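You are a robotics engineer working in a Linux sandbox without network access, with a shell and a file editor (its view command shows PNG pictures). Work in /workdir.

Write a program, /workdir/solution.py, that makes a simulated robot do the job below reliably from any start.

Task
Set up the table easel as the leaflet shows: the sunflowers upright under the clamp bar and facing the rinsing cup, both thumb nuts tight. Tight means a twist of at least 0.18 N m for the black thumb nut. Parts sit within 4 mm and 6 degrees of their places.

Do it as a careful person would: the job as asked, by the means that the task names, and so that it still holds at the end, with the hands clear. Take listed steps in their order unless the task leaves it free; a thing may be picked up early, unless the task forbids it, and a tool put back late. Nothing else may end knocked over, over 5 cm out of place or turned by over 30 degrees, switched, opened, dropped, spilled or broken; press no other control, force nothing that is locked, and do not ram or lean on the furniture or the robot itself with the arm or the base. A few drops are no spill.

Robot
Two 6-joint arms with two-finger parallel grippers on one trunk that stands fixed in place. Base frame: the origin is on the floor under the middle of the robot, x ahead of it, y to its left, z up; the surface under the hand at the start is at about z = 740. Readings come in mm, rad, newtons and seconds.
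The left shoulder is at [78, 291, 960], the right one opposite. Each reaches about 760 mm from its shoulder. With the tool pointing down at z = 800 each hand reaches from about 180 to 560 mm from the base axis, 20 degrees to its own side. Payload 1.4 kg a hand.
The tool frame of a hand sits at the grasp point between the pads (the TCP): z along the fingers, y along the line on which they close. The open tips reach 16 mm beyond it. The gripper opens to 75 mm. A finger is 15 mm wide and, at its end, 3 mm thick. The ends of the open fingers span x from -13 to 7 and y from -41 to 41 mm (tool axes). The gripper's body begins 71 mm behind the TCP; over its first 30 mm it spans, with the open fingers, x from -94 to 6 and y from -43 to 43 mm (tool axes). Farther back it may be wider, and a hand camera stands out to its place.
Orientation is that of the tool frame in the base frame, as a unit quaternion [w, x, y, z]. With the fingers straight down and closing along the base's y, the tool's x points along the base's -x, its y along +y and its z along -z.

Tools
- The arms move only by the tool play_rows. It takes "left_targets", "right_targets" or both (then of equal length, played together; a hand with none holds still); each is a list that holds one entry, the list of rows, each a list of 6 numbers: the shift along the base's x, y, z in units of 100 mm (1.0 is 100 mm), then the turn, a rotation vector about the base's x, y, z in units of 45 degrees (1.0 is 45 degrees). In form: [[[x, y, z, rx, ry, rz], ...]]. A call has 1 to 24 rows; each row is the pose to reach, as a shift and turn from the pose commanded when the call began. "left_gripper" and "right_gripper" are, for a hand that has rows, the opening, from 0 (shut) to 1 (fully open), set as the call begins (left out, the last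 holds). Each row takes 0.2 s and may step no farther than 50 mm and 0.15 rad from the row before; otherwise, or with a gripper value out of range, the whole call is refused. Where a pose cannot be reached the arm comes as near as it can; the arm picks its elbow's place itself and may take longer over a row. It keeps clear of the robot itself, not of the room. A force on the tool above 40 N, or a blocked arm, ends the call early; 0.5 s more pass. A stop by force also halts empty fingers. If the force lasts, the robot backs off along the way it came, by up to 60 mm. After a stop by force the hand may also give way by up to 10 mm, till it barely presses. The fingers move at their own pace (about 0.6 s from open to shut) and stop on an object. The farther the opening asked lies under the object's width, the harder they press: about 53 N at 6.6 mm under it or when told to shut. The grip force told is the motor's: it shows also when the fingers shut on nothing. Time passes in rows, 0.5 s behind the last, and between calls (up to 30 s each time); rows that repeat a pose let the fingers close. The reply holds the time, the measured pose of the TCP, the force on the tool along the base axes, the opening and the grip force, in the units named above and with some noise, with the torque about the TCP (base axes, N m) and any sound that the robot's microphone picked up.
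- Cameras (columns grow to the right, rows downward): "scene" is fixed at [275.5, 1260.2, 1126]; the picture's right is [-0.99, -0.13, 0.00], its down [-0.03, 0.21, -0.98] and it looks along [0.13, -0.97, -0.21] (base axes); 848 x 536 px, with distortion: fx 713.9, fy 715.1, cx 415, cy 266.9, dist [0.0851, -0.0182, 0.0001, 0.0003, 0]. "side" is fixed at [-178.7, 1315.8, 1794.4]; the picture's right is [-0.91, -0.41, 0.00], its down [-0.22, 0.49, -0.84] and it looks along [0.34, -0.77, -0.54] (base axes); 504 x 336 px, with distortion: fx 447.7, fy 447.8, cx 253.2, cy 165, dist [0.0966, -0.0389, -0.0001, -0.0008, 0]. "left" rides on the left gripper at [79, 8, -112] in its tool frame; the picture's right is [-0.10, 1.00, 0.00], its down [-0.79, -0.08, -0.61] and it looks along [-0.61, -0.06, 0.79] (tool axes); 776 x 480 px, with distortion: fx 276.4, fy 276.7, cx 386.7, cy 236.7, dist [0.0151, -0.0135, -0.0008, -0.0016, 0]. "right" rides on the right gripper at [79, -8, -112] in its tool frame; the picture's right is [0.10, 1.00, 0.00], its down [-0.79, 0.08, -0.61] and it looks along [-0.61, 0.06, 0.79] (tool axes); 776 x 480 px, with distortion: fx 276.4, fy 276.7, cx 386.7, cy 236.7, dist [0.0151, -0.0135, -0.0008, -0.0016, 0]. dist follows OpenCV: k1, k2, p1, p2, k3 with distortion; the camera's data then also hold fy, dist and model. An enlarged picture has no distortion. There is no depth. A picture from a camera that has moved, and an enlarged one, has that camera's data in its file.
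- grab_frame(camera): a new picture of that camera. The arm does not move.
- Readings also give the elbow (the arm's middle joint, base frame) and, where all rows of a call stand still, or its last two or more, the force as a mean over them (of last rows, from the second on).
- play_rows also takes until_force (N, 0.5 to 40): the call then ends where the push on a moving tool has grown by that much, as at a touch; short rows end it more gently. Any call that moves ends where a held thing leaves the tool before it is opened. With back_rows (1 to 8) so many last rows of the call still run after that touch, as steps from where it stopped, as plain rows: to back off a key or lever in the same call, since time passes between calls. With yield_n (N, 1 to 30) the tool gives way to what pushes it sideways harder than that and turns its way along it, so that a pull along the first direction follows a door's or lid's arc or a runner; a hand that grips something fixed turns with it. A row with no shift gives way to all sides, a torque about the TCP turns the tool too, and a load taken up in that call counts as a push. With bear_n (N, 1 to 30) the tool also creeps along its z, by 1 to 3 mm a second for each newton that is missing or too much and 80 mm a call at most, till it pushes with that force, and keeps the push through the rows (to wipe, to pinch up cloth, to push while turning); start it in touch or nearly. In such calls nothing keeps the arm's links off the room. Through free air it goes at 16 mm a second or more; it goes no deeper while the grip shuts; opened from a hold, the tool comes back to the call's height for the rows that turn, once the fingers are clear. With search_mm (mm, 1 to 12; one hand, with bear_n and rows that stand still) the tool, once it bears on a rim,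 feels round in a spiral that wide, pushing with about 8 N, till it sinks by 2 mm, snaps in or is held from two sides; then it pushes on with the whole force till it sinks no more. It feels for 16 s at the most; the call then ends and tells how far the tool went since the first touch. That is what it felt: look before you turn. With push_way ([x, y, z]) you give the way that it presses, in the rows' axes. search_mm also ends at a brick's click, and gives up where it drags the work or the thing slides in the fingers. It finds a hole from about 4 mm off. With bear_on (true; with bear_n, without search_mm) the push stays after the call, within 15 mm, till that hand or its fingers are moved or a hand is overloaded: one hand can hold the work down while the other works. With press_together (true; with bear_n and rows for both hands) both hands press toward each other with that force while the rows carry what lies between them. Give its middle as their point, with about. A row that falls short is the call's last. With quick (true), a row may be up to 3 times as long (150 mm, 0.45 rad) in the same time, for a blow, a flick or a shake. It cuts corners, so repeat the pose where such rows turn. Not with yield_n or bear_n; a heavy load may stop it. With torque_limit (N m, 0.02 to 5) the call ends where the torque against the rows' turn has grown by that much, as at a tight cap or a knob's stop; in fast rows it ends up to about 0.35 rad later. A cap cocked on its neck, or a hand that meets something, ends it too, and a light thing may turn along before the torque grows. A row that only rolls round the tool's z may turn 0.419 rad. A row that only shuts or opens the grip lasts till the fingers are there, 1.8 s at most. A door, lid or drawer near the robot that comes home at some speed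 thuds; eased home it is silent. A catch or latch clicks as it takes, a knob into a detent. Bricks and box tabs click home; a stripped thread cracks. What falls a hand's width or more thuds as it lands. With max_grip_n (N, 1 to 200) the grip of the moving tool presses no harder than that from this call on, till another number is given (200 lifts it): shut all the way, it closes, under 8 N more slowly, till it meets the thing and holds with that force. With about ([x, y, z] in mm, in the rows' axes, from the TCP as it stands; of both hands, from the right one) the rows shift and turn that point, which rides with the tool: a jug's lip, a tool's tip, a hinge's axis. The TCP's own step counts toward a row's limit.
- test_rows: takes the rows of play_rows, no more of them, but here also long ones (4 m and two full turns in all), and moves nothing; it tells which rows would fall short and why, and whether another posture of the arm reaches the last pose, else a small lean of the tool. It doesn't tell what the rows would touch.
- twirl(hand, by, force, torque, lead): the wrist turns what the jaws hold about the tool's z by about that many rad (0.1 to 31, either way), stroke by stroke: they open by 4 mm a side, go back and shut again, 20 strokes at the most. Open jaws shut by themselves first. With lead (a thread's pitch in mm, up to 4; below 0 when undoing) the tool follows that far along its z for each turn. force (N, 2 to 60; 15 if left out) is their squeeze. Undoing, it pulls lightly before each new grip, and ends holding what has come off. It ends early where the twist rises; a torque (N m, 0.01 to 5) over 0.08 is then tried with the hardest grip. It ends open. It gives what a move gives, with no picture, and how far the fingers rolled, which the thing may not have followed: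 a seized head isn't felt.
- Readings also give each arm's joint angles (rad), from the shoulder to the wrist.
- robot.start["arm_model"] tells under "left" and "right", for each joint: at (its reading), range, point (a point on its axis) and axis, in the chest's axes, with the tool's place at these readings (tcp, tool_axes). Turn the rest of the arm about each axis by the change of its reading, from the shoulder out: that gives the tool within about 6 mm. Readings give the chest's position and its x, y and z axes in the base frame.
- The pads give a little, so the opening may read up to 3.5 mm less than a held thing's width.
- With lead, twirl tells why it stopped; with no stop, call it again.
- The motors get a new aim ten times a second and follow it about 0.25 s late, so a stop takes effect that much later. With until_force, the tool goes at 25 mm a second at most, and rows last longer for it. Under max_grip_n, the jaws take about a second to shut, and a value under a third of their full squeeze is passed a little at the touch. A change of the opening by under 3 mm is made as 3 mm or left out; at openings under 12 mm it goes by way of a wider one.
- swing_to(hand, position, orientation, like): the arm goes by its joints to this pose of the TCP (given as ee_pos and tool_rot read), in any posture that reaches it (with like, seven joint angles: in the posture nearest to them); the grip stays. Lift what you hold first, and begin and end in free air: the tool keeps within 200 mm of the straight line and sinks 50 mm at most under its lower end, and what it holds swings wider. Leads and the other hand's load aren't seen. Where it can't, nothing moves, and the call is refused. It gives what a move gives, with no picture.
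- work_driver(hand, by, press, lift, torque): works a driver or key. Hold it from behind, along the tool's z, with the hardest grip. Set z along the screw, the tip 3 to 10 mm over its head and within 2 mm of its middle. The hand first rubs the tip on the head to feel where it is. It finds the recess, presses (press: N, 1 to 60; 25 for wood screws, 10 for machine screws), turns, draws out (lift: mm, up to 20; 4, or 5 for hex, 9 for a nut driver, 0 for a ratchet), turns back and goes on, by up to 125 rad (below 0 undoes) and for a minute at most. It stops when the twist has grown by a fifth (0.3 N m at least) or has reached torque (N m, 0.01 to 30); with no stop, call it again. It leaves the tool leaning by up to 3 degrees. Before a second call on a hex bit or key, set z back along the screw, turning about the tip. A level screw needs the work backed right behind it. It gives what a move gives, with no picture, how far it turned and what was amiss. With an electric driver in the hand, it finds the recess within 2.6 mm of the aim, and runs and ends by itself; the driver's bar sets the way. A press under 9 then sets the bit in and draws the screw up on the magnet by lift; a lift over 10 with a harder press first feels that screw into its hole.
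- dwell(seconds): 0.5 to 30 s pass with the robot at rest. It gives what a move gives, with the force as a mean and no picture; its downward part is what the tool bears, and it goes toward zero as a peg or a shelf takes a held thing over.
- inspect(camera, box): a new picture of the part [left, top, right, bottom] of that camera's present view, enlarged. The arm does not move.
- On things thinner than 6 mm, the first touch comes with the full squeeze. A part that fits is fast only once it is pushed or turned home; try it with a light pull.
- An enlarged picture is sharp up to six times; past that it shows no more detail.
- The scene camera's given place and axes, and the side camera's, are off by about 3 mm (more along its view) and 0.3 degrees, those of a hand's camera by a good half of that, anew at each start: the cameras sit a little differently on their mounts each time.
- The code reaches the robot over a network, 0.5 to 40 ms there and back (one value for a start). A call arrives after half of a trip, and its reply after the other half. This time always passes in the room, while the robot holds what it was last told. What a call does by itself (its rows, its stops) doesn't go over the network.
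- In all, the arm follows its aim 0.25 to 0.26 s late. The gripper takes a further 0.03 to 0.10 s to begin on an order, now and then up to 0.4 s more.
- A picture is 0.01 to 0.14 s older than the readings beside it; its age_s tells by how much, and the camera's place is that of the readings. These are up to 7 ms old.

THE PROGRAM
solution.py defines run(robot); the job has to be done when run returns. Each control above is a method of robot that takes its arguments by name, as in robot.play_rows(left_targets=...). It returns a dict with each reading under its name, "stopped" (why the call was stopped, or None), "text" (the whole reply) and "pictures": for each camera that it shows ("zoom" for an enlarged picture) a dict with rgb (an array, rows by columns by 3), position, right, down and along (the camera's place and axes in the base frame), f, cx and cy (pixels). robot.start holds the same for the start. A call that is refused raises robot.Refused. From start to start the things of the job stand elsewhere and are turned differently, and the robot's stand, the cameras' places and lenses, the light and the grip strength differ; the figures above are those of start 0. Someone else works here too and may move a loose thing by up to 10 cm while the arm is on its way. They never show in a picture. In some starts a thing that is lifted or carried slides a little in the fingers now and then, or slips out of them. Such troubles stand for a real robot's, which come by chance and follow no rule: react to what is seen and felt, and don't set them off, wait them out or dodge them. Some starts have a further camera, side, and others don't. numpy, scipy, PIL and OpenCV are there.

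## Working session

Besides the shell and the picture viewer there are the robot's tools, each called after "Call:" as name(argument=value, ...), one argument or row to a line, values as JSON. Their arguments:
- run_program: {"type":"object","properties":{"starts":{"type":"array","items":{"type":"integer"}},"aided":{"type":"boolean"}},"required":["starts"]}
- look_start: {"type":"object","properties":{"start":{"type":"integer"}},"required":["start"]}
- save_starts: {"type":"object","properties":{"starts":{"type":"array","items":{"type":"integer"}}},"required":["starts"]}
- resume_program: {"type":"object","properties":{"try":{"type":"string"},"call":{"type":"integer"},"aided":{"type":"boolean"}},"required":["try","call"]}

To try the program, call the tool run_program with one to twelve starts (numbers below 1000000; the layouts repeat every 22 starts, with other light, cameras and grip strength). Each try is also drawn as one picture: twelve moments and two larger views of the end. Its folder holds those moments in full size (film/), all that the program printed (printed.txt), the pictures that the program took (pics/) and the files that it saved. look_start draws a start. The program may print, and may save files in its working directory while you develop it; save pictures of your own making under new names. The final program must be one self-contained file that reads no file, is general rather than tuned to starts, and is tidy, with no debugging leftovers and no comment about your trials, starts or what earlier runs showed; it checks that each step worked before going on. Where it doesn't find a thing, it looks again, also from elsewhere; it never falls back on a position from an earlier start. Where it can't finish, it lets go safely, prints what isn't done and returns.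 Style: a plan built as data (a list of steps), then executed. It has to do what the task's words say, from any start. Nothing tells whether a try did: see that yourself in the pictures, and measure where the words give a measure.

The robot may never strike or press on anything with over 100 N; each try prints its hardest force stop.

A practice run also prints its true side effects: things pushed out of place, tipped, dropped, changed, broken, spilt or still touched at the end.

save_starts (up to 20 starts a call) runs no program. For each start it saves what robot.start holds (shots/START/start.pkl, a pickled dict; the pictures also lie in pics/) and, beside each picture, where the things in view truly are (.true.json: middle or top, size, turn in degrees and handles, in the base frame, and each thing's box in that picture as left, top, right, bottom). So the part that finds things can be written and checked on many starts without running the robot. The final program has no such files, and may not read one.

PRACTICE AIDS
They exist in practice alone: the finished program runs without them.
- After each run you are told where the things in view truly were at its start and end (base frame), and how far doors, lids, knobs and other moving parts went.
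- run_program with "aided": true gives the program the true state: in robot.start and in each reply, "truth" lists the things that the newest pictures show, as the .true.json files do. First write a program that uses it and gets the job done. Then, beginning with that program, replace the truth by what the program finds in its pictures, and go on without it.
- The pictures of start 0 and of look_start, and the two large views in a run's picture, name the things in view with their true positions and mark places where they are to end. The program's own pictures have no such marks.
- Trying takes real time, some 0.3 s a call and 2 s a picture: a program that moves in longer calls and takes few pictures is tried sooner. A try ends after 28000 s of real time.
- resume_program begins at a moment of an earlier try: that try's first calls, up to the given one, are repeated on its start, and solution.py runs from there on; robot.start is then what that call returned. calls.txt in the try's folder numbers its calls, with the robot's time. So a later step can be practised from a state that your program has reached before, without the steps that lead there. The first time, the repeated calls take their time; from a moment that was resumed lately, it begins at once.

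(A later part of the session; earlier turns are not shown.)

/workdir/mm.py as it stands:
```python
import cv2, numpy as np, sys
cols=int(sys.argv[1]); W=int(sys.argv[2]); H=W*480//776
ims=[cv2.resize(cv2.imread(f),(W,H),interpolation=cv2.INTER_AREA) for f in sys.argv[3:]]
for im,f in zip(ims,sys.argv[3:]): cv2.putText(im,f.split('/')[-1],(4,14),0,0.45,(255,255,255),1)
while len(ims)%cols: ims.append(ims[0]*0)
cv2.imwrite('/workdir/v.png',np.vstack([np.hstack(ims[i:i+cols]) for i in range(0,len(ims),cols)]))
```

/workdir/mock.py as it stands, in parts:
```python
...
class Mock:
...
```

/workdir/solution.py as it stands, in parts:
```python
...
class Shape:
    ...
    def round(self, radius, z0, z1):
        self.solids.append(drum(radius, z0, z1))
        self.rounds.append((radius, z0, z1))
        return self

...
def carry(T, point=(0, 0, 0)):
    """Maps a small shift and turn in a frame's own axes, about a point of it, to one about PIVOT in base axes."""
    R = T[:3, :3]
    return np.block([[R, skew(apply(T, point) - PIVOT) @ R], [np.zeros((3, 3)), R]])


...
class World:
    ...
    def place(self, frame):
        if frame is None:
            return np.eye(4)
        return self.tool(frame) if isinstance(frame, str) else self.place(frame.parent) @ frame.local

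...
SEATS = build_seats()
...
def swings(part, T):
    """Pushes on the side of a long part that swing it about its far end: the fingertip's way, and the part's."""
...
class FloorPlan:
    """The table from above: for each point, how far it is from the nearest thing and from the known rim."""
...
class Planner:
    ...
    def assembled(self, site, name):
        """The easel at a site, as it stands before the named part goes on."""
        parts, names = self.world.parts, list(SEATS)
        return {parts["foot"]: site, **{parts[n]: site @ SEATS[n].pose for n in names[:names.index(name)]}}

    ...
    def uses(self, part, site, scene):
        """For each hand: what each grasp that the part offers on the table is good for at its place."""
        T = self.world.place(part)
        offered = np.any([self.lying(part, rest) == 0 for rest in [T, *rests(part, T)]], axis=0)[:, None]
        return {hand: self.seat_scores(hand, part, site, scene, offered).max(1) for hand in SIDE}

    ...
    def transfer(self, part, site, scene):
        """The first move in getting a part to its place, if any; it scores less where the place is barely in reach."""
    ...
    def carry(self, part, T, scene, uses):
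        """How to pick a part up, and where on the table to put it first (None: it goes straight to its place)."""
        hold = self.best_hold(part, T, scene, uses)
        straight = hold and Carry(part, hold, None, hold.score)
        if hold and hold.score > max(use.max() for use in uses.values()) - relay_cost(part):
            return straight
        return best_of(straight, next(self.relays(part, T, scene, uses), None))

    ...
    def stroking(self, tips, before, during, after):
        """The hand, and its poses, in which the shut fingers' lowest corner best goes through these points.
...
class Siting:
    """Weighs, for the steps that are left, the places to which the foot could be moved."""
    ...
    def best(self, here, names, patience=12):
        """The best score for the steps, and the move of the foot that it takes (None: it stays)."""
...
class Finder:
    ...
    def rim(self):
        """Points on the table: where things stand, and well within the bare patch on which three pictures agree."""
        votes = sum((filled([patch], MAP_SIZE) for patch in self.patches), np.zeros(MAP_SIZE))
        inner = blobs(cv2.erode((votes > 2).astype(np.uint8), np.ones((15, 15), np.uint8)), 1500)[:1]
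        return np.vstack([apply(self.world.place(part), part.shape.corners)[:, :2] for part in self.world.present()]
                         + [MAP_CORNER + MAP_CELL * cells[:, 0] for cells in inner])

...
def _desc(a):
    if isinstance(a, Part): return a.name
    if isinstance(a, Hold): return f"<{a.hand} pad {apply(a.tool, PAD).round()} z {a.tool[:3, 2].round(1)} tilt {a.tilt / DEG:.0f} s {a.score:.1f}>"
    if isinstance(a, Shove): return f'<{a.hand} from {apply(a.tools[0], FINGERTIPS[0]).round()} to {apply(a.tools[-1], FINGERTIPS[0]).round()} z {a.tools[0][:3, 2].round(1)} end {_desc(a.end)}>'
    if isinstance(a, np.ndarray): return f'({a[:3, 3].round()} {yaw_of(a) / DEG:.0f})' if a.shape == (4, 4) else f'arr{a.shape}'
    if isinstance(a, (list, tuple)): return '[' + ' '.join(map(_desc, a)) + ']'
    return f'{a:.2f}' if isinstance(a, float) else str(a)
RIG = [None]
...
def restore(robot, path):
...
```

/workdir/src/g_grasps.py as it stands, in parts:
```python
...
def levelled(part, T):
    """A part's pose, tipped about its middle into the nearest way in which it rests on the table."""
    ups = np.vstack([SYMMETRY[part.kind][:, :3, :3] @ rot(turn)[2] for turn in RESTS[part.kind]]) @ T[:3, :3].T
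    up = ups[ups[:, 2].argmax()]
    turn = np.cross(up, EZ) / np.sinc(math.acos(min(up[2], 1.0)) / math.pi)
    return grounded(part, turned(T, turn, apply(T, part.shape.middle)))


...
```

```bash
cd /workdir; python3 mm.py 3 600 /tmp/sh0.png /tmp/sh1.png /tmp/sh2.png; grep -n "haul\|scanned\|=====\|EARLY" runs/043_start85/log.txt | head -60 | cut -c1-330
```

```text
1:===== [0 0s 5r] find the parts
61:   scanned: foot[426,-239,760]11 leaflet[834,-324,872]-97 canvas[647,-389,811]-83 block[646,-390,749]-83 ledge[362,-519,753]-85 post1[481,66,747]-87 post2[442,-19,747]-96 clamp[474,-446,749]87 head[607,-139,747]92 cup[644,236,765]-0 nut1[368,129,747]-1 nut2[342,249,747]1
66:   scanned: foot[424,-240,760]11 leaflet[831,-325,872]-97 canvas[645,-390,811]-83 block[645,-390,749]-83 ledge[360,-520,753]-85 post1[479,65,747]-87 post2[440,-19,747]-95 clamp[472,-446,749]87 head[605,-139,747]92 cup[642,236,765]-1 nut1[366,129,747]-1 nut2[340,248,747]1
68:===== [21 16s 77r] stand the foot within reach
84:===== [36 52s 216r] lay the other parts within reach
86:   EARLY head Haul -> -5.0
87:[36 52s 244r] haul <right from [608. -70. 766.] to [662. -25. 766.] z [ 0.7  0.3 -0.7] end ([632. -90. 740.] 68)>
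101:   scanned: foot[422,-196,760]44 leaflet[829,-326,872]-96 canvas[643,-390,811]-83 block[642,-390,749]-83 ledge[358,-520,753]-85 post1[476,64,747]-87 post2[438,-19,747]-95 clamp[470,-447,749]87 head[650,-100,747]82 cup[639,236,765]-1 nut1[363,128,747]-2 nut2[337,247,747]1
104:===== [52 72s 280r] put the first upright into the foot
169:===== [118 148s 349r] put the second upright into the foot
236:===== [184 216s 424r] stand the easel within reach
239:===== [184 216s 433r] slide the ledge down the uprights
339:===== [278 316s 564r] stand the canvas in the ledge
383:===== [318 355s 611r] slide the clamp bar onto the canvas
471:===== [375 404s 673r] put the head bar on the studs
472:[375 404s 674r] haul <right from [ 653. -151.  764.] to [ 622. -176.  764.] z [ 0.5  0.3 -0.8] end ([ 632. -127.  740.] 70)>
488:   scanned: foot[423,-196,760]45 leaflet[829,-325,872]-96 canvas[422,-194,882]45 block[632,-389,749]-83 ledge[414,-186,819]45 post1[364,-221,873]45 post2[449,-136,873]45 clamp[416,-187,949]45 head[635,-113,747]80 cup[638,236,765]-3 nut1[363,128,747]-2 nut2[337,247,747]1
489:[392 421s 693r] haul <left from [653. -40. 759.] to [693. -40. 759.] z [ 0.7 -0.1 -0.7] end ([ 655. -106.  740.] 60)>
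506:   scanned: foot[423,-196,760]45 leaflet[829,-325,872]-96 canvas[422,-194,882]45 block[632,-389,749]-83 ledge[414,-186,819]45 post1[364,-221,873]45 post2[449,-137,873]45 clamp[416,-187,949]45 head[635,-112,747]84 cup[637,236,765]-4 nut1[363,128,747]-2 nut2[337,247,747]1
507:[408 441s 711r] haul <left from [629. -62. 754.] to [669. -62. 754.] z [ 0.5 -0.6 -0.7] end ([ 655. -105.  740.] 63)>
522:   scanned: foot[423,-196,760]45 leaflet[829,-325,872]-96 canvas[422,-194,882]45 block[632,-389,749]-83 ledge[414,-186,819]45 post1[363,-221,873]45 post2[449,-137,873]45 clamp[416,-187,949]45 head[640,-110,747]85 cup[637,236,765]-4 nut1[363,128,747]-2 nut2[337,247,747]1
523:[424 458s 728r] haul <left from [653. -36. 759.] to [693. -36. 759.] z [ 0.7 -0.1 -0.7] end ([ 659. -104.  740.] 64)>
537:   scanned: foot[423,-196,760]45 leaflet[829,-325,872]-96 canvas[422,-194,882]45 block[632,-389,749]-83 ledge[414,-186,819]45 post1[363,-221,873]45 post2[449,-137,873]45 clamp[416,-187,949]45 head[637,-109,747]86 cup[638,236,765]-5 nut1[363,128,747]-2 nut2[337,247,747]1
538:[439 475s 745r] haul <left from [649. -35. 759.] to [687. -49. 759.] z [ 0.7 -0.1 -0.7] end ([ 653. -117.  740.] 63)>
553:   scanned: foot[423,-196,760]45 leaflet[829,-325,872]-96 canvas[422,-194,882]45 block[632,-389,749]-83 ledge[414,-186,819]45 post1[363,-221,873]45 post2[449,-136,873]45 clamp[416,-187,949]45 head[638,-109,747]88 cup[637,236,765]-5 nut1[363,128,747]-2 nut2[337,247,747]1
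554:[454 486s 760r] haul <left from [648. -35. 759.] to [686. -49. 759.] z [ 0.7 -0.1 -0.7] end ([ 653. -118.  740.] 65)>
571:   scanned: foot[423,-196,760]45 leaflet[828,-325,872]-96 canvas[422,-194,882]45 block[632,-389,749]-83 ledge[414,-186,819]45 post1[363,-221,873]45 post2[449,-136,873]45 clamp[416,-187,949]45 head[634,-112,747]90 cup[637,236,765]-5 nut1[363,128,747]-2 nut2[337,248,747]1
572:[469 497s 776r] haul <left from [625. -66. 754.] to [571. -21. 754.] z [ 0.6 -0.4 -0.7] end ([603. -62. 740.] 113)>
583:   scanned: foot[423,-196,760]45 leaflet[828,-325,872]-96 canvas[422,-194,883]45 block[632,-389,749]-83 ledge[414,-186,819]45 post1[363,-221,873]45 post2[449,-136,873]45 clamp[416,-187,949]45 head:? cup[637,237,765]-6 nut1[363,128,747]-2 nut2[337,248,747]1
588:   scanned: foot[423,-195,760]45 leaflet[828,-325,872]-96 canvas[422,-194,883]45 block[632,-389,749]-83 ledge[414,-186,819]45 post1[363,-221,873]45 post2[449,-136,873]45 clamp[416,-187,949]45 head:? cup[637,237,765]-6 nut1[363,129,747]-3 nut2[337,248,747]1
598:   scanned: foot[423,-195,760]45 leaflet[828,-325,872]-96 canvas[422,-194,883]45 block[632,-389,749]-83 ledge[414,-186,819]45 post1[363,-221,873]45 post2[449,-136,873]45 clamp[416,-187,949]45 head[619,-108,752]90 cup[637,237,765]-8 nut1[363,128,747]-3 nut2[337,248,747]1
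599:[504 529s 819r] haul <left from [610. -62. 764.] to [526.   9. 764.] z [ 0.6 -0.4 -0.7] end ([571. -25. 752.] 121)>
609:   scanned: foot[423,-195,760]44 leaflet[829,-326,872]-96 canvas[422,-194,883]44 block[632,-389,749]-83 ledge[414,-186,819]44 post1[364,-221,874]45 post2[450,-136,873]45 clamp[416,-187,949]45 head:? cup[638,236,765]-8 nut1[364,129,747]-3 nut2[338,248,747]1
614:   scanned: foot[423,-195,760]44 leaflet[829,-326,872]-96 canvas[422,-194,883]44 block[632,-389,749]-83 ledge[414,-186,819]44 post1[364,-221,874]45 post2[450,-136,873]45 clamp[416,-187,949]45 head:? cup[638,236,765]-9 nut1[364,129,747]-2 nut2[338,248,747]1
624:   scanned: foot[423,-195,760]44 leaflet[829,-326,872]-96 canvas[422,-194,883]44 block[633,-389,749]-83 ledge[414,-186,819]44 post1[364,-221,874]45 post2[450,-136,873]45 clamp[416,-187,949]45 head[619,-108,752]90 cup[638,236,765]-10 nut1[364,129,747]-2 nut2[338,248,747]1
625:[536 557s 861r] haul <left from [611. -62. 764.] to [527.   9. 764.] z [ 0.6 -0.4 -0.7] end ([572. -25. 752.] 121)>
635:   scanned: foot[424,-195,760]44 leaflet[829,-326,872]-96 canvas[423,-194,883]44 block[633,-389,749]-83 ledge[415,-186,819]44 post1[364,-220,874]45 post2[450,-136,873]45 clamp[417,-187,949]45 head:? cup[639,236,765]-12 nut1[364,129,747]-2 nut2[338,248,747]1
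640:   scanned: foot[424,-195,760]44 leaflet[829,-325,872]-96 canvas[423,-194,883]44 block[633,-389,749]-83 ledge[415,-185,819]44 post1[364,-220,874]45 post2[450,-136,873]45 clamp[417,-187,949]45 head:? cup[639,236,765]-12 nut1[364,129,747]-2 nut2[338,248,747]1
650:   scanned: foot[424,-195,760]44 leaflet[829,-325,872]-96 canvas[423,-194,883]44 block[633,-388,749]-83 ledge[415,-185,819]44 post1[364,-220,874]45 post2[450,-136,873]45 clamp[417,-187,949]45 head[619,-105,752]90 cup[638,236,765]-12 nut1[364,129,747]-2 nut2[338,248,747]0
651:[568 585s 899r] haul <left from [615. -58. 772.] to [531.  12. 772.] z [ 0.5 -0.6 -0.7] end ([572. -22. 752.] 121)>
660:   scanned: foot[424,-195,760]44 leaflet[829,-325,872]-96 canvas[423,-194,883]44 block[633,-389,749]-83 ledge[415,-185,819]44 post1[365,-220,874]45 post2[450,-136,873]45 clamp[417,-187,949]45 head:? cup[639,236,765]-12 nut1[365,129,747]-2 nut2[339,248,747]0
665:   scanned: foot[424,-195,760]44 leaflet[829,-325,872]-96 canvas[423,-194,883]44 block[633,-388,749]-83 ledge[415,-185,819]44 post1[365,-220,874]45 post2[450,-136,873]45 clamp[417,-187,949]45 head:? cup[639,236,765]-13 nut1[365,129,747]-3 nut2[339,248,747]1
675:   scanned: foot[424,-195,760]44 leaflet[829,-325,872]-96 canvas[423,-194,883]44 block[633,-388,749]-83 ledge[415,-185,819]44 post1[365,-220,874]45 post2[450,-136,873]45 clamp[417,-187,949]45 head[619,-105,752]90 cup[639,236,765]-11 nut1[365,129,747]-3 nut2[339,248,747]1
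676:[600 612s 943r] haul <left from [616. -58. 772.] to [531.  12. 772.] z [ 0.5 -0.6 -0.7] end ([572. -22. 752.] 121)>
687:   scanned: foot[424,-195,760]44 leaflet[829,-325,872]-96 canvas[423,-194,883]44 block[633,-388,749]-83 ledge[415,-185,819]44 post1[365,-220,874]45 post2[451,-136,873]45 clamp[417,-187,949]45 head:? cup[639,236,765]-12 nut1[365,129,747]-3 nut2[339,248,747]1
692:   scanned: foot[424,-195,760]44 leaflet[829,-325,872]-96 canvas[423,-193,883]44 block[633,-388,749]-83 ledge[415,-185,819]44 post1[365,-220,874]45 post2[450,-136,873]45 clamp[417,-187,949]45 head:? cup[639,236,765]-12 nut1[365,129,747]-3 nut2[339,248,747]1
702:   scanned: foot[424,-195,760]44 leaflet[829,-325,872]-96 canvas[423,-193,883]44 block[633,-388,749]-83 ledge[415,-185,819]44 post1[365,-220,874]45 post2[450,-136,873]45 clamp[417,-187,949]45 head[620,-104,752]90 cup[639,236,765]-11 nut1[365,129,747]-3 nut2[339,248,747]1
703:[632 640s 979r] haul <left from [616. -58. 772.] to [532.  13. 772.] z [ 0.5 -0.6 -0.7] end ([572. -22. 752.] 121)>
717:   scanned: foot[424,-195,760]44 leaflet[830,-325,872]-96 canvas[423,-193,883]44 block[633,-388,749]-83 ledge[415,-185,819]44 post1[365,-220,874]45 post2[451,-136,873]45 clamp[417,-186,949]45 head:? cup[639,236,765]-11 nut1[365,129,747]-3 nut2[339,248,747]1
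722:   scanned: foot[424,-195,760]44 leaflet[830,-325,872]-96 canvas[423,-193,883]44 block[633,-388,749]-83 ledge[415,-185,819]44 post1[365,-220,874]45 post2[451,-136,873]45 clamp[417,-186,949]45 head:? cup[639,236,765]-11 nut1[365,129,747]-3 nut2[339,248,747]1
727:   scanned: foot[424,-195,760]44 leaflet[830,-325,872]-96 canvas[423,-193,883]44 block[633,-388,749]-83 ledge[415,-185,819]44 post1[365,-220,874]45 post2[451,-136,874]45 clamp[417,-186,949]45 head:? cup[639,236,765]-11 nut1[365,129,747]-2 nut2[339,248,747]1
737:   scanned: foot[424,-195,760]44 leaflet[830,-325,872]-96 canvas[423,-193,883]44 block[633,-388,749]-83 ledge[415,-185,819]44 post1[365,-220,874]45 post2[451,-136,874]45 clamp[417,-186,949]45 head[619,-104,752]89 cup[639,237,765]-11 nut1[365,129,747]-2 nut2[339,248,747]1
738:[673 670s 1018r] haul <left from [616. -58. 772.] to [532.  13. 772.] z [ 0.5 -0.6 -0.7] end ([572. -22. 752.] 121)>
747:   scanned: foot[424,-195,760]44 leaflet[830,-325,872]-96 canvas[423,-193,883]44 block[634,-388,749]-83 ledge[415,-185,819]44 post1[365,-220,874]45 post2[451,-136,874]45 clamp[417,-186,949]45 head:? cup[639,237,765]-11 nut1[365,129,747]-2 nut2[339,248,747]1
752:   scanned: foot[424,-195,760]44 leaflet[830,-325,872]-96 canvas[423,-193,883]44 block[634,-388,749]-83 ledge[415,-185,819]44 post1[365,-220,874]45 post2[451,-136,874]45 clamp[417,-186,949]45 head:? cup[639,237,765]-11 nut1[365,129,747]-3 nut2[339,248,747]1
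762:   scanned: foot[424,-195,760]44 leaflet[830,-325,872]-96 canvas[423,-193,883]44 block[634,-388,749]-83 ledge[415,-185,819]44 post1[365,-220,874]45 post2[451,-136,874]45 clamp[417,-186,949]45 head[620,-103,752]89 cup[639,237,765]-11 nut1[365,129,747]-3 nut2[339,248,747]1
763:[706 698s 1051r] haul <left from [616. -57. 772.] to [532.  14. 772.] z [ 0.5 -0.6 -0.7] end ([573. -21. 752.] 121)>
772:   scanned: foot[424,-194,760]44 leaflet[830,-325,872]-96 canvas[424,-193,883]44 block[634,-388,749]-83 ledge[415,-185,819]44 post1[365,-220,874]45 post2[451,-136,874]45 clamp[417,-186,949]45 head:? cup[639,237,765]-11 nut1[365,129,747]-3 nut2[339,248,747]1
777:   scanned: foot[424,-194,760]44 leaflet[830,-325,872]-96 canvas[423,-193,883]44 block[634,-388,749]-83 ledge[415,-185,819]44 post1[365,-220,874]45 post2[451,-135,874]45 clamp[417,-186,949]45 head:? cup[639,237,765]-11 nut1[365,129,747]-3 nut2[339,248,747]1
787:   scanned: foot[424,-195,760]45 leaflet[830,-325,872]-96 canvas[424,-193,883]44 block[634,-388,749]-83 ledge[415,-185,819]45 post1[365,-220,874]45 post2[451,-136,874]45 clamp[417,-186,949]45 head[619,-103,752]89 cup[639,237,765]-12 nut1[365,129,747]-3 nut2[339,248,747]1
```

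View /workdir/v.png

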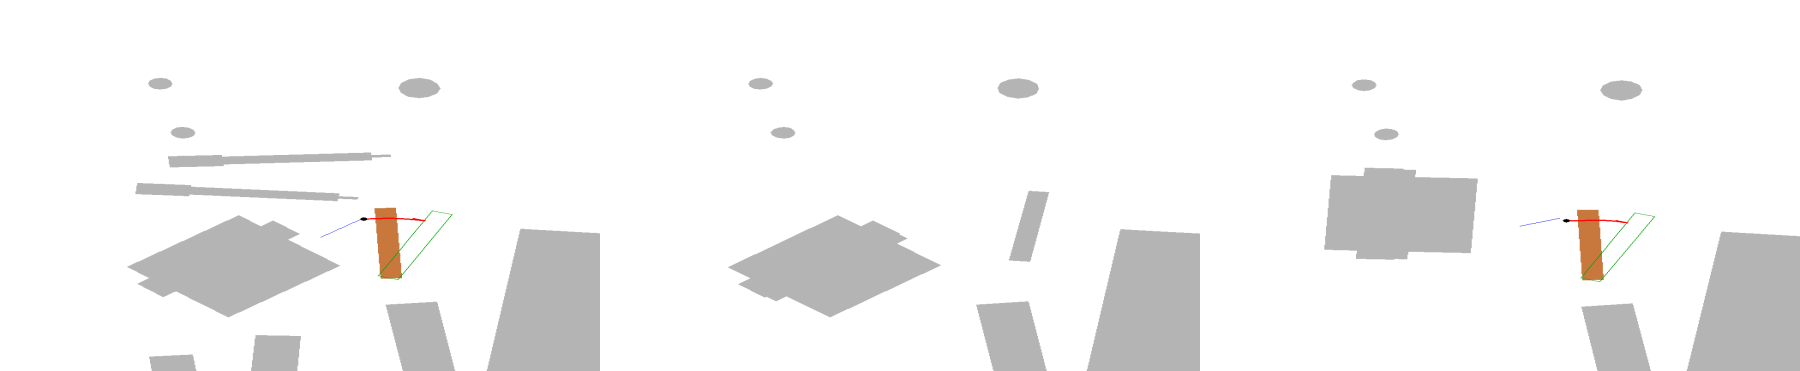

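```bash
cd /workdir; cat > t81.py <<'E'
import sys, time, numpy as np, mock, solution as S, cv2
from solution import *
path, name = sys.argv[1].split(':')
m = mock.Mock(0); job, _ = S.restore(m, path); S.RIG[0] = job.rig
w, pl = job.world, job.planner; part = w.parts[name]
T, scene = w.place(part), pl.scene(part)
site = w.place(job.foot); uses = pl.uses(part, site, scene)
print({h: u.max() for h, u in uses.items()}, 'rim', pl.rim[:, :2].round().tolist())
shape, plan, flat = part.shape, FloorPlan(scene, pl.rim), levelled(part, T)
close = min(plan.room(shape, T[None], 99.0)[0], 8.0)
for tips, way in swings(part, flat):
    room = plan.room(shape, way, 15.0).min()
    hand, tools = pl.stroking(tips, {**scene, part: T}, scene, {**scene, part: way[-1]})
    c = pl.carry(part, way[-1], scene, uses) if hand else None
    if hand: print(tips[0][:2].round(), tips[-2][:2].round(), S._desc(way[-1]), 'room', round(room), hand, c and round(c.score, 1))
E
export OMP_NUM_THREADS=1 OPENBLAS_NUM_THREADS=1; timeout 500 python3 t81.py runs/043_start85/step08.pkl:head; cat src/g_grasps.py src/h_site.py
```

```text
{'left': np.float64(-inf), 'right': np.float64(-0.07164601713383385)} rim [[316.0, -258.0], [316.0, -258.0], [307.0, -214.0], [307.0, -214.0], [532.0, -216.0], [532.0, -216.0], [523.0, -172.0], [523.0, -172.0], [352.0, -340.0], [352.0, -340.0], [335.0, -254.0], [335.0, -254.0], [529.0, -306.0], [529.0, -306.0], [512.0, -219.0], [512.0, -219.0], [327.0, -211.0], [327.0, -211.0], [320.0, -173.0], [320.0, -173.0], [504.0, -176.0], [504.0, -176.0], [497.0, -139.0], [497.0, -139.0], [760.0, -106.0], [911.0, -123.0], [951.0, -128.0], [712.0, -523.0], [863.0, -540.0], [903.0, -545.0], [627.0, -301.0], [626.0, -301.0], [642.0, -299.0], [641.0, -299.0], [649.0, -480.0], [649.0, -480.0], [664.0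, -478.0], [664.0, -478.0], [602.0, -290.0], [602.0, -290.0], [662.0, -282.0], [662.0, -282.0], [628.0, -498.0], [628.0, -498.0], [687.0, -491.0], [687.0, -491.0], [326.0, -414.0], [326.0, -414.0], [376.0, -410.0], [376.0, -410.0], [345.0, -629.0], [345.0, -629.0], [395.0, -625.0], [395.0, -625.0], [349.0, 71.0], [411.0, 74.0], [349.0, 71.0], [411.0, 74.0], [350.0, 45.0], [412.0, 48.0], [350.0, 45.0], [412.0, 48.0], [411.0, 70.0], [585.0, 80.0], [411.0, 70.0], [585.0, 80.0], [412.0, 52.0], [586.0, 62.0], [412.0, 52.0], [586.0, 62.0], [585.0, 69.0], [608.0, 70.0], [585.0, 69.0], [608.0, 70.0], [585.0, 70.0], [608.0, 71.0], [585.0, 71.0], [608.0, 73.0], [585.0, 73.0], [608.0, 74.0], [585.0, 74.0], [608.0, 75.0], [585.0, 74.0], [608.0, 75.0], [585.0, 74.0], [608.0, 75.0], [585.0, 73.0], [608.0, 74.0], [585.0, 71.0], [608.0, 73.0], [585.0, 70.0], [608.0, 71.0], [585.0, 69.0], [608.0, 70.0], [313.0, 6.0], [375.0, 1.0], [313.0, 6.0], [375.0, 1.0], [310.0, -19.0], [372.0, -25.0], [310.0, -19.0], [372.0, -25.0], [374.0, -3.0], [547.0, -20.0], [374.0, -3.0], [547.0, -20.0], [373.0, -21.0], [546.0, -38.0], [373.0, -21.0], [546.0, -38.0], [546.0, -32.0], [569.0, -34.0], [546.0, -31.0], [569.0, -33.0], [547.0, -30.0], [569.0, -32.0], [547.0, -29.0], [569.0, -31.0], [547.0, -28.0], [569.0, -30.0], [547.0, -27.0], [569.0, -29.0], [547.0, -26.0], [569.0, -28.0], [547.0, -27.0], [569.0, -29.0], [547.0, -28.0], [569.0, -30.0], [547.0, -29.0], [569.0, -31.0], [547.0, -30.0], [569.0, -32.0], [546.0, -31.0], [569.0, -33.0], [494.0, -530.0], [494.0, -530.0], [442.0, -527.0], [442.0, -527.0], [502.0, -366.0], [502.0, -366.0], [450.0, -363.0], [450.0, -363.0], [620.0, -224.0], [620.0, -224.0], [596.0, -225.0], [596.0, -225.0], [614.0, -54.0], [614.0, -54.0], [590.0, -55.0], [590.0, -55.0], [666.0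, 236.0], [666.0, 236.0], [663.0, 248.0], [663.0, 248.0], [654.0, 257.0], [654.0, 257.0], [642.0, 260.0], [642.0, 260.0], [630.0, 257.0], [630.0, 257.0], [621.0, 248.0], [621.0, 248.0], [618.0, 236.0], [618.0, 236.0], [621.0, 224.0], [621.0, 224.0], [629.0, 216.0], [629.0, 216.0], [641.0, 212.0], [641.0, 212.0], [653.0, 215.0], [653.0, 215.0], [662.0, 224.0], [662.0, 224.0], [379.0, 129.0], [379.0, 129.0], [378.0, 135.0], [378.0, 135.0], [373.0, 141.0], [373.0, 141.0], [366.0, 143.0], [366.0, 143.0], [359.0, 141.0], [359.0, 141.0], [354.0, 136.0], [354.0, 136.0], [352.0, 129.0], [352.0, 129.0], [354.0, 122.0], [354.0, 122.0], [358.0, 117.0], [358.0, 117.0], [365.0, 115.0], [365.0, 115.0], [372.0, 117.0], [372.0, 117.0], [377.0, 122.0], [377.0, 122.0], [375.0, 129.0], [375.0, 129.0], [374.0, 133.0], [374.0, 133.0], [370.0, 137.0], [370.0, 137.0], [366.0, 138.0], [366.0, 138.0], [361.0, 137.0], [361.0, 137.0], [358.0, 133.0], [358.0, 133.0], [357.0, 129.0], [357.0, 129.0], [358.0, 124.0], [358.0, 124.0], [361.0, 121.0], [361.0, 121.0], [365.0, 120.0], [365.0, 120.0], [370.0, 121.0], [370.0, 121.0], [373.0, 124.0], [373.0, 124.0], [379.0, 129.0], [379.0, 129.0], [377.0, 135.0], [377.0, 135.0], [372.0, 140.0], [372.0, 140.0], [366.0, 142.0], [366.0, 142.0], [359.0, 140.0], [359.0, 140.0], [354.0, 136.0], [354.0, 136.0], [352.0, 129.0], [352.0, 129.0], [354.0, 122.0], [354.0, 122.0], [359.0, 118.0], [359.0, 118.0], [365.0, 116.0], [365.0, 116.0], [372.0, 117.0], [372.0, 117.0], [377.0, 122.0], [377.0, 122.0], [353.0, 248.0], [353.0, 248.0], [351.0, 255.0], [351.0, 255.0], [346.0, 260.0], [346.0, 260.0], [339.0, 262.0], [339.0, 262.0], [332.0, 260.0], [332.0, 260.0], [327.0, 255.0], [327.0, 255.0], [326.0, 248.0], [326.0, 248.0], [328.0, 241.0], [328.0, 241.0], [333.0, 236.0],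 [333.0, 236.0], [340.0, 234.0], [340.0, 234.0], [347.0, 236.0], [347.0, 236.0], [352.0, 241.0], [352.0, 241.0], [349.0, 248.0], [349.0, 248.0], [347.0, 253.0], [347.0, 253.0], [344.0, 256.0], [344.0, 256.0], [339.0, 257.0], [339.0, 257.0], [335.0, 256.0], [335.0, 256.0], [332.0, 252.0], [332.0, 252.0], [331.0, 248.0], [331.0, 248.0], [332.0, 243.0], [332.0, 243.0], [335.0, 240.0], [335.0, 240.0], [340.0, 239.0], [340.0, 239.0], [344.0, 240.0], [344.0, 240.0], [347.0, 244.0], [347.0, 244.0], [353.0, 248.0], [353.0, 248.0], [351.0, 255.0], [351.0, 255.0], [346.0, 260.0], [346.0, 260.0], [339.0, 261.0], [339.0, 261.0], [333.0, 259.0], [333.0, 259.0], [328.0, 254.0], [328.0, 254.0], [326.0, 248.0], [326.0, 248.0], [328.0, 241.0], [328.0, 241.0], [333.0, 236.0], [333.0, 236.0], [340.0, 235.0], [340.0, 235.0], [346.0, 237.0], [346.0, 237.0], [351.0, 242.0], [351.0, 242.0], [954.0, -690.0], [960.0, -3.0], [960.0, 303.0], [957.0, 369.0], [915.0, 378.0], [483.0, 378.0], [357.0, 375.0], [321.0, 372.0], [318.0, 357.0], [315.0, 189.0], [312.0, -336.0], [312.0, -357.0], [318.0, -615.0], [321.0, -690.0]]
[632. -36.] [674. -42.] ([ 666. -102.  740.] 70) room 73 left None
[618. -34.] [674. -42.] ([ 666. -102.  740.] 70) room 73 left None
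[628. -66.] [664. -71.] ([ 666. -102.  740.] 70) room 73 left None
[614. -65.] [664. -71.] ([ 666. -102.  740.] 70) room 73 left None
# ---------------------------------------------------------------- grasps and seats

PAD = np.array([-1.0, 0.0, 8.0])
Grasps = namedtuple("Grasps", "poses widths worth")
Seat = namedtuple("Seat", "pose mouths bases")


def turns_of(count):
    return np.array([pose(R=rot(EZ * 2 * math.pi * k / count)) for k in range(count)])


SYMMETRY = {kind: turns_of(dict(post=2, head=2, cup=24, nut=24).get(kind, 1)) for kind in SHAPES}
# The turns in which each kind rests on the table: as it is laid out, and then after a fall.
UPRIGHT, BACKWARD, FORWARD, INVERTED = 0 * EX, -math.pi / 2 * EX, math.pi / 2 * EX, math.pi * EX
EDGEWAYS = (math.pi / 2 + math.atan(4 / (POST_TOP - SHOULDER))) * EY
RESTS = dict(foot=[UPRIGHT], post=[BACKWARD, EDGEWAYS], ledge=[UPRIGHT, BACKWARD, FORWARD],
             clamp=[UPRIGHT, BACKWARD, FORWARD], head=[UPRIGHT, BACKWARD], nut=[UPRIGHT, BACKWARD, INVERTED],
             cup=[UPRIGHT, BACKWARD, INVERTED], block=[UPRIGHT], canvas=[UPRIGHT])
# How the flat wooden parts are taken across their length: the middle and width of the grip, the height of the
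# fingertips, the places along the length, and the distance from the middle that costs one point of worth.
CROSSWISE = dict(foot=(0, 44, 21, (0, 30, 60, 95), 90), ledge=(-11, 50, 4, (0, 30, 86, 96), 250),
                 clamp=(-12, 52, 3, (0, 25, 50, 70), 200), head=(0, 24, 2.5, (0, 30, 72), 200))


def grounded(part, T):
    """A part's pose, raised or lowered until its lowest corner is on the table."""
    return shifted(T, (TABLE - apply(T, part.shape.corners)[:, 2].min()) * EZ)


def levelled(part, T):
    """A part's pose, tipped about its middle into the nearest way in which it rests on the table."""
    ups = np.vstack([SYMMETRY[part.kind][:, :3, :3] @ rot(turn)[2] for turn in RESTS[part.kind]]) @ T[:3, :3].T
    up = ups[ups[:, 2].argmax()]
    turn = np.cross(up, EZ) / np.sinc(math.acos(min(up[2], 1.0)) / math.pi)
    return grounded(part, turned(T, turn, apply(T, part.shape.middle)))


def grasp_pose(point, closing, down, lean):
    along = rot(closing * lean) @ down
    return pose(point, np.column_stack([np.cross(closing, along), closing, along])) @ pose(-PAD)


def build_grasps(kind):
    """Tool poses in a part's frame, as an array [grasp, symmetry], with their widths and how good they are."""
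    found = []

    def add(point, closing, down, leans, width, worth, lift=True, sides=(1, -1)):
        for lean in np.array(leans) * DEG:
            rise = -down * 8.0 * (abs(math.cos(lean)) + abs(math.sin(lean))) * lift
            for side in sides:
                tool = grasp_pose(point + rise, side * closing, down, side * lean)
                found.append((tool, width, worth - 0.3 * lean ** 2))

    leans = (-52, -46, -38, -28, -15, 0, 15, 28, 38, 46, 52)
    if kind == "post":
        for z in (45, 80, 105, 135, 170, 205):
            width = 26 if z < SHOULDER else 18
            add(np.array([0, 4.5, z]), EX, EY, (-30, -20, -10, 0, 10, 20, 35, 48), width, -abs(z - 90) / 200)
        for z in (80, 105, 135, 170):
            add(np.array([5.5, 0, z]), -EY, EX, (-30, -15, 0, 15, 30, 45), 14, -1.0 - abs(z - 90) / 200)
    elif kind == "nut":
        add(3.0 * EZ, EY, -EZ, leans, 28, 0.0, sides=(1,))
        for x, lean in ((2.0, -48.5), (-2.0, 40.5)):
            add(np.array([x, 0.0, 10.5]), EY, EZ, (lean,), 28, 0.0, sides=(1,))
    elif kind == "cup":
        add(24.0 * EZ, EY, -EZ, leans, 48, 0.0, sides=(1,))
        add(32.0 * EZ, EY, -EZ, (-61, -58, -55, 46, 52, 58, 64), 48, -0.2, sides=(1,))
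        add(25.0 * EZ, EY, -EZ, (-130, -110, -90, -72, 76, 90, 110, 130), 48, 0.0, lift=False, sides=(1,))
    elif kind == "canvas":
        leans = (-52, -46, -38, -28, -20, -10, 0, 10, 20, 28, 38, 46, 52)
        for x in (-30, -15, 0, 15, 30):
            add(np.array([x, 0, 118.0]), EY, -EZ, leans, 15, -abs(x) / 200, lift=False)
        for x, z, some in ((83, 118, (15, 28, 40, 52, 62, 72, 82, 92)), (83, 85, (62, 72, 82, 92))):
            for s in (1, -1):
                add(np.array([s * x, 0.0, z]), EY, -EZ, s * np.array(some), 15, -0.2, lift=False)
    else:
        middle, width, floor, spots, arm = CROSSWISE[kind]
        height, sides = SHAPES[kind].hi[2], (1,) if kind == "head" else (1, -1)
        for x in sorted({sign * spot for spot in spots for sign in (1, -1)}):
            add(np.array([x, middle, floor]), EY, -EZ, leans, width, -abs(x) / arm, sides=sides)
        for x in (-30, 0, 30) if kind != "foot" else ():
            add(np.array([x, middle, height / 2]), EY, -EZ, leans[2:-2:2], width, -2.0 - abs(x) / arm, sides=sides)
            for s in sides:
                point = np.array([x, middle - s * (width / 2 - 19), height / 2])
                add(point, EZ, s * EY, (-35, 0, 35), height, -1.0 - abs(x) / arm)
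    poses, widths, worth = (np.array(column) for column in zip(*found))
    return Grasps(SYMMETRY[kind] @ poses[:, None], widths, worth)


GRASPS = {kind: build_grasps(kind) for kind in ("foot", "post", "ledge", "canvas", "clamp", "head", "nut", "cup")}


def build_seats():
    """Where each part belongs in the foot's frame, what it rests on, and the openings on its way down.

    An opening is given by the part's height above its place as it gets there, and by the play (mm) that it has.
    """
    base, posts = BEAM_TOP - MORTISE, ("post1", "post2")
    canvas, top, tip = base + SHOULDER + 26 - LEDGE_GROOVE, base + POST_TOP, base + STUD_TOP
    rows = dict(post1=((-POST_X, 0, base), [(BEAM_TOP, 0.5)], ("foot",)),
                post2=((POST_X, 0, base), [(BEAM_TOP, 0.5)], ("foot",)),
                ledge=((0, 0, base + SHOULDER), [(tip, 2.5), (top, 0.5)], posts),
                canvas=((0, GROOVE_Y, canvas), [(canvas + LEDGE_GROOVE, 0.7)], ("ledge",)),
                clamp=((0, 0, canvas + 130 - CLAMP_GROOVE), [(tip, 2.5), (top, 0.5), (canvas + 130, None)], posts),
                head=((0, 0, top), [(tip, 0.6)], posts),
                nut1=((-POST_X, 0, top + 14), [(tip, 0.5)], posts[:1]),
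                nut2=((POST_X, 0, top + 14), [(tip, 0.5)], posts[1:]),
                cup=((0, RECESS_Y, PLATE_TOP - RECESS), [(PLATE_TOP, 0.7)], ("foot",)))
    return {name: Seat(pose(place), [(z - place[2], play) for z, play in mouths], bases)
            for name, (place, mouths, bases) in rows.items()}


SEATS = build_seats()
# ---------------------------------------------------------------- where the foot should stand

MOVE_COST, AWKWARD, HOPELESS = 1.5, -5.0, -40.0
SITES = np.array([flat_pose(x, y, a * DEG)
                  for x in range(350, 600, 25) for y in range(-250, 251, 25) for a in range(0, 360, 15)])


class Siting:
    """Weighs, for the steps that are left, the places to which the foot could be moved."""

    def __init__(self, planner):
        self.planner, self.world, self.foot = planner, planner.world, planner.world.parts["foot"]
        self.ratings, self.rough = {}, {}
        posts = [self.world.parts[name] for name in ("post1", "post2")]
        plan = FloorPlan(planner.scene(self.foot, *posts), planner.rim)
        self.sites = SITES[plan.room(self.foot.shape, SITES, 25.0) > 14]

    def guess(self, name):
        """For each site: how well the arms reach a part's place there, going by their joints alone."""
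        if name not in self.rough:
            planner, part, seat = self.planner, self.world.parts[name], SEATS[name]
            grasps, fits, T = GRASPS[part.kind], planner.fits[name], self.world.place(part)
            best, relayed = np.full(len(self.sites), HOPELESS), planner.lying(part, T) - relay_cost(part)
            for hand in SIDE:
                picks = np.maximum(planner.picks(hand, part, T, planner.scene(part, self.foot)), relayed) + grasps.worth
                for g in np.flatnonzero(fits.any(1) & (picks > NONE)):
                    tools = self.sites[:, None] @ seat.pose @ grasps.poses[g, fits[g] | (part.kind == "nut")]
                    stages = np.array([tools, backoff(tools, 55.0), shifted(tools, (seat.mouths[0][0] + HOVER) * EZ)])
                    wrist = tools[..., :3, 3] - 200 * tools[..., :3, 2]
                    at_chest = (wrist[..., 0] < 240) & (wrist[..., 2] < 930)
                    scores = np.where(at_chest, NONE, ease(slack(inverse(hand, stages)).min(0) - 0.02))
                    scores = over_stroke(scores, GOOD_STROKE) if part.kind == "nut" else scores
                    best = np.maximum(best, scores.max(1) + picks[g])
            self.rough[name] = best
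        return self.rough[name]

    def rating(self, site, name):
        """The same for one site, with all that is in the way."""
        key = site.tobytes(), name
        if key not in self.ratings:
            part, easel = self.world.parts[name], self.planner.assembled(site, name)
            move = self.planner.transfer(part, site, {**self.planner.scene(part, *easel), **easel})
            self.ratings[key] = move.score if move else HOPELESS
        return self.ratings[key]

    @staticmethod
    def phases(names):
        """The steps to be done at the next site, and those before which the foot can be moved once more."""
        posts = [name for name in names if PARTS[name] == "post"]
        return (posts, names[len(posts):]) if posts else (names, [])

    def prospect(self, site, names, enough=NONE):
        """The score of all the steps from a site on; it is not worked out further once it is below `enough`."""
        (now, later), score = self.phases(names), 0.0
        for name in now:
            rating = self.rating(site, name)
            score += rating * (2.0 if name == names[0] and rating == HOPELESS else 1.0)
            if score < enough:
                return score
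        return score + (self.best(site, later, 3)[0] if later else 0.0)

    def best(self, here, names, patience=12):
        """The best score for the steps, and the move of the foot that it takes (None: it stays)."""
        easel = self.planner.assembled(here, names[0])
        scene, (now, later) = self.planner.scene(*easel), self.phases(names)
        room = FloorPlan(scene, self.planner.rim).room(self.foot.shape, self.sites, 25.0)
        roomy = np.where(room > 14, 1.2 * np.log(np.clip(room / 70, 0.1, 1.0)), NONE)
        guess = sum(map(self.guess, now)) + roomy - MOVE_COST
        if later:
            afterwards = sum(map(self.guess, later))
            guess += np.maximum(afterwards, 0.8 * afterwards.max(initial=NONE) + 0.2 * afterwards - MOVE_COST)
        score, move, tried = self.prospect(here, names), None, 0
        for site in varied(self.sites, guess, 10 * patience):
            if tried >= (3 if score > HOPELESS else patience) or guess[(self.sites == site).all((1, 2))] < score:
                break
            riders = {part: inv(here) @ T for part, T in easel.items() if part is not self.foot}
            way = self.foot_move(here, site, scene, riders)
            if way:
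                tried, prospect = tried + 1, self.prospect(site, names, score + MOVE_COST) - MOVE_COST
                if prospect > score:
                    score, move = prospect, way
        return score, move

    def early_move(self, here, names):
        """A move that brings one of the parts nearer now, because it would be awkward to get once the easel stands."""
        planner, move = self.planner, self.best(here, names)[1]
        site = move[1][-1] if move else here
        awkward = (name for name in names if name != "canvas" and self.rating(site, name) < AWKWARD)
        for part in map(self.world.parts.get, awkward):
            easel, T, scene = planner.assembled(site, part.name), self.world.place(part), planner.scene(part)
            later, anyhow = {**planner.scene(part, *easel), **easel}, GRASPS[part.kind].worth - relay_cost(part)
            if max(planner.picks(hand, part, T, later).max() for hand in SIDE) < -1.0:
                uses = {hand: np.maximum(use, anyhow) for hand, use in planner.uses(part, site, later).items()}
                move = next(planner.relays(part, T, scene, uses, later), None) or planner.shove(part, T, scene, uses)
                if move and move.score > self.rating(site, part.name) + 0.5:
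                    return move
        return None

    def foot_move(self, here, site, scene, riders):
        """A hold and a way: the foot slides where that is free; while it is bare it may be lifted over things."""
        world, foot, grasps = self.world, self.foot, GRASPS["foot"]
        shift, turn, best = site[:3, 3] - here[:3, 3], wrap(yaw_of(site) - yaw_of(here)), None
        for rise in (0.0,) if riders else (0.0, 42.0):
            tall = {p: T for p, T in scene.items() if apply(T, p.shape.corners)[:, 2].max() > TABLE + rise - 14}
            plan = FloorPlan(tall, self.planner.rim)
            for angle in (turn, turn - math.copysign(2 * math.pi, turn)):
                way = np.array([shifted(turned(here, s * angle * EZ, here[:3, 3]), s * shift)
                                for s in np.linspace(0, 1, 13)])
                if abs(angle) > 4.0 or plan.room(foot.shape, way[1:], overhang=45.0).min() < 8:
                    continue
                way = np.concatenate([[here], shifted(way, rise * EZ), [site]])
                for hand in SIDE:
                    q = world.joints(hand, way[:, None] @ grasps.poses[:, 0])
                    steady = np.abs(np.diff(q[1:-1], axis=0)).max((0, 2)) < 0.7
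                    steady &= (grasps.worth > -0.6) | (rise == 0)
                    scores = np.where(steady, ease(slack(q).min(0)) + grasps.worth, NONE) - rise / 60
                    for T in (here, site):
                        around = {**scene, **{part: T @ local for part, local in riders.items()}}
                        better = scores > (best[0].score if best else NONE)
                        scores += self.planner.holds(hand, foot, T, around, 1.0, better[:, None])[:, 0]
                    space = Space(world, hand, grasps.widths[0], scene=scene, alone=True)
                    for g in np.argsort(-scores)[:4]:
                        if scores[g] > (best[0].score if best else NONE) and space.clearance(q[:, g]).min() > 6:
                            best = Hold(hand, g, grasps.poses[g, 0], grasps.widths[g], 0.0, scores[g]), way
        return best
```

```bash
cd /workdir; nproc; cat > t82.py <<'E'
import sys, time, numpy as np, mock, solution as S, cv2
from solution import *
path, name = sys.argv[1].split(':')
m = mock.Mock(0); job, _ = S.restore(m, path); S.RIG[0] = job.rig
w, pl = job.world, job.planner; part = w.parts[name]
names = list(SEATS)[list(SEATS).index(name):]
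t = time.time(); siting = Siting(pl); score, move = siting.best(w.place(job.foot), names)
print(score, move and S._desc(move[1][-1]), time.time() - t)
if move:
    site = move[1][-1]; easel = pl.assembled(site, name)
    mv = pl.transfer(part, site, {**pl.scene(part, *easel), **easel}); print(type(mv).__name__, mv and S._desc(mv) if isinstance(mv, Shove) else mv and mv.score)
E
export OMP_NUM_THREADS=1 OPENBLAS_NUM_THREADS=1; timeout 500 python3 t82.py runs/043_start85/step08.pkl:head; grep -n "=====\|haul\|EARLY" runs/041_start71/log.txt | cut -c1-200 | head; grep -n "=====\|haul\|EARLY" runs/034_start59/log.txt | cut -c1-200 | head -5;  grep -n "=====\|haul\|EARLY" runs/030_start111/log.txt | cut -c1-200 | head -12
```

```text
2
[375 404s 10r] SITE ([ 405. -178.  740.] 45) -> ([ 405. -178.  740.] 45) score -83.7 evals 4 head:-40.0 nut1:-0.8 nut2:-0.6 cup:-2.3
-83.70288413532545 None 8.730532884597778
1:===== [0 0s 3r] find the parts
68:===== [21 18s 73r] stand the foot within reach
84:===== [35 51s 223r] lay the other parts within reach
87:===== [35 51s 268r] put the first upright into the foot
155:===== [76 104s 331r] put the second upright into the foot
202:===== [119 146s 391r] stand the easel within reach
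205:===== [119 146s 403r] slide the ledge down the uprights
206:[119 146s 405r] haul <right from [ 335. -267.  768.] to [ 304. -242.  768.] z [ 0.1  0.1 -1. ] end ([ 288. -318.  740.] 98)>
315:===== [232 274s 559r] stand the canvas in the ledge
359:===== [277 329s 615r] slide the clamp bar onto the canvas
1:===== [0 0s 3r] find the parts
68:===== [21 17s 63r] stand the foot within reach
84:===== [38 45s 147r] lay the other parts within reach
87:===== [38 45s 173r] put the first upright into the foot
122:[58 65s 228r] haul <left from [327. -80. 754.] to [252.  50. 754.] z [ 0.2  0.  -1. ] end ([221.  72. 747.] -125)>
1:===== [0 0s 3r] find the parts
57:===== [21 17s 69r] stand the foot within reach
73:===== [35 57s 246r] lay the other parts within reach
76:===== [35 57s 262r] put the first upright into the foot
152:===== [99 126s 336r] put the second upright into the foot
226:===== [160 187s 414r] stand the easel within reach
243:===== [179 221s 458r] slide the ledge down the uprights
281:[204 254s 501r] haul <right from [ 688. -409.  779.] to [ 754. -433.  779.] z [ 0.7  0.1 -0.7] end ([ 711. -372.  740.] -56)>
330:[256 370s 642r] haul <right from [ 654. -278.  777.] to [ 579. -148.  777.] z [ 0.4 -0.6 -0.7] end ([ 614. -204.  740.] -66)>
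346:[273 389s 667r] haul <right from [ 601. -160.  774.] to [575. -12. 774.] z [ 0.5  0.1 -0.9] end ([587. -88. 740.] -79)>
463:===== [386 493s 803r] stand the canvas in the ledge
509:===== [424 535s 853r] slide the clamp bar onto the canvas
```

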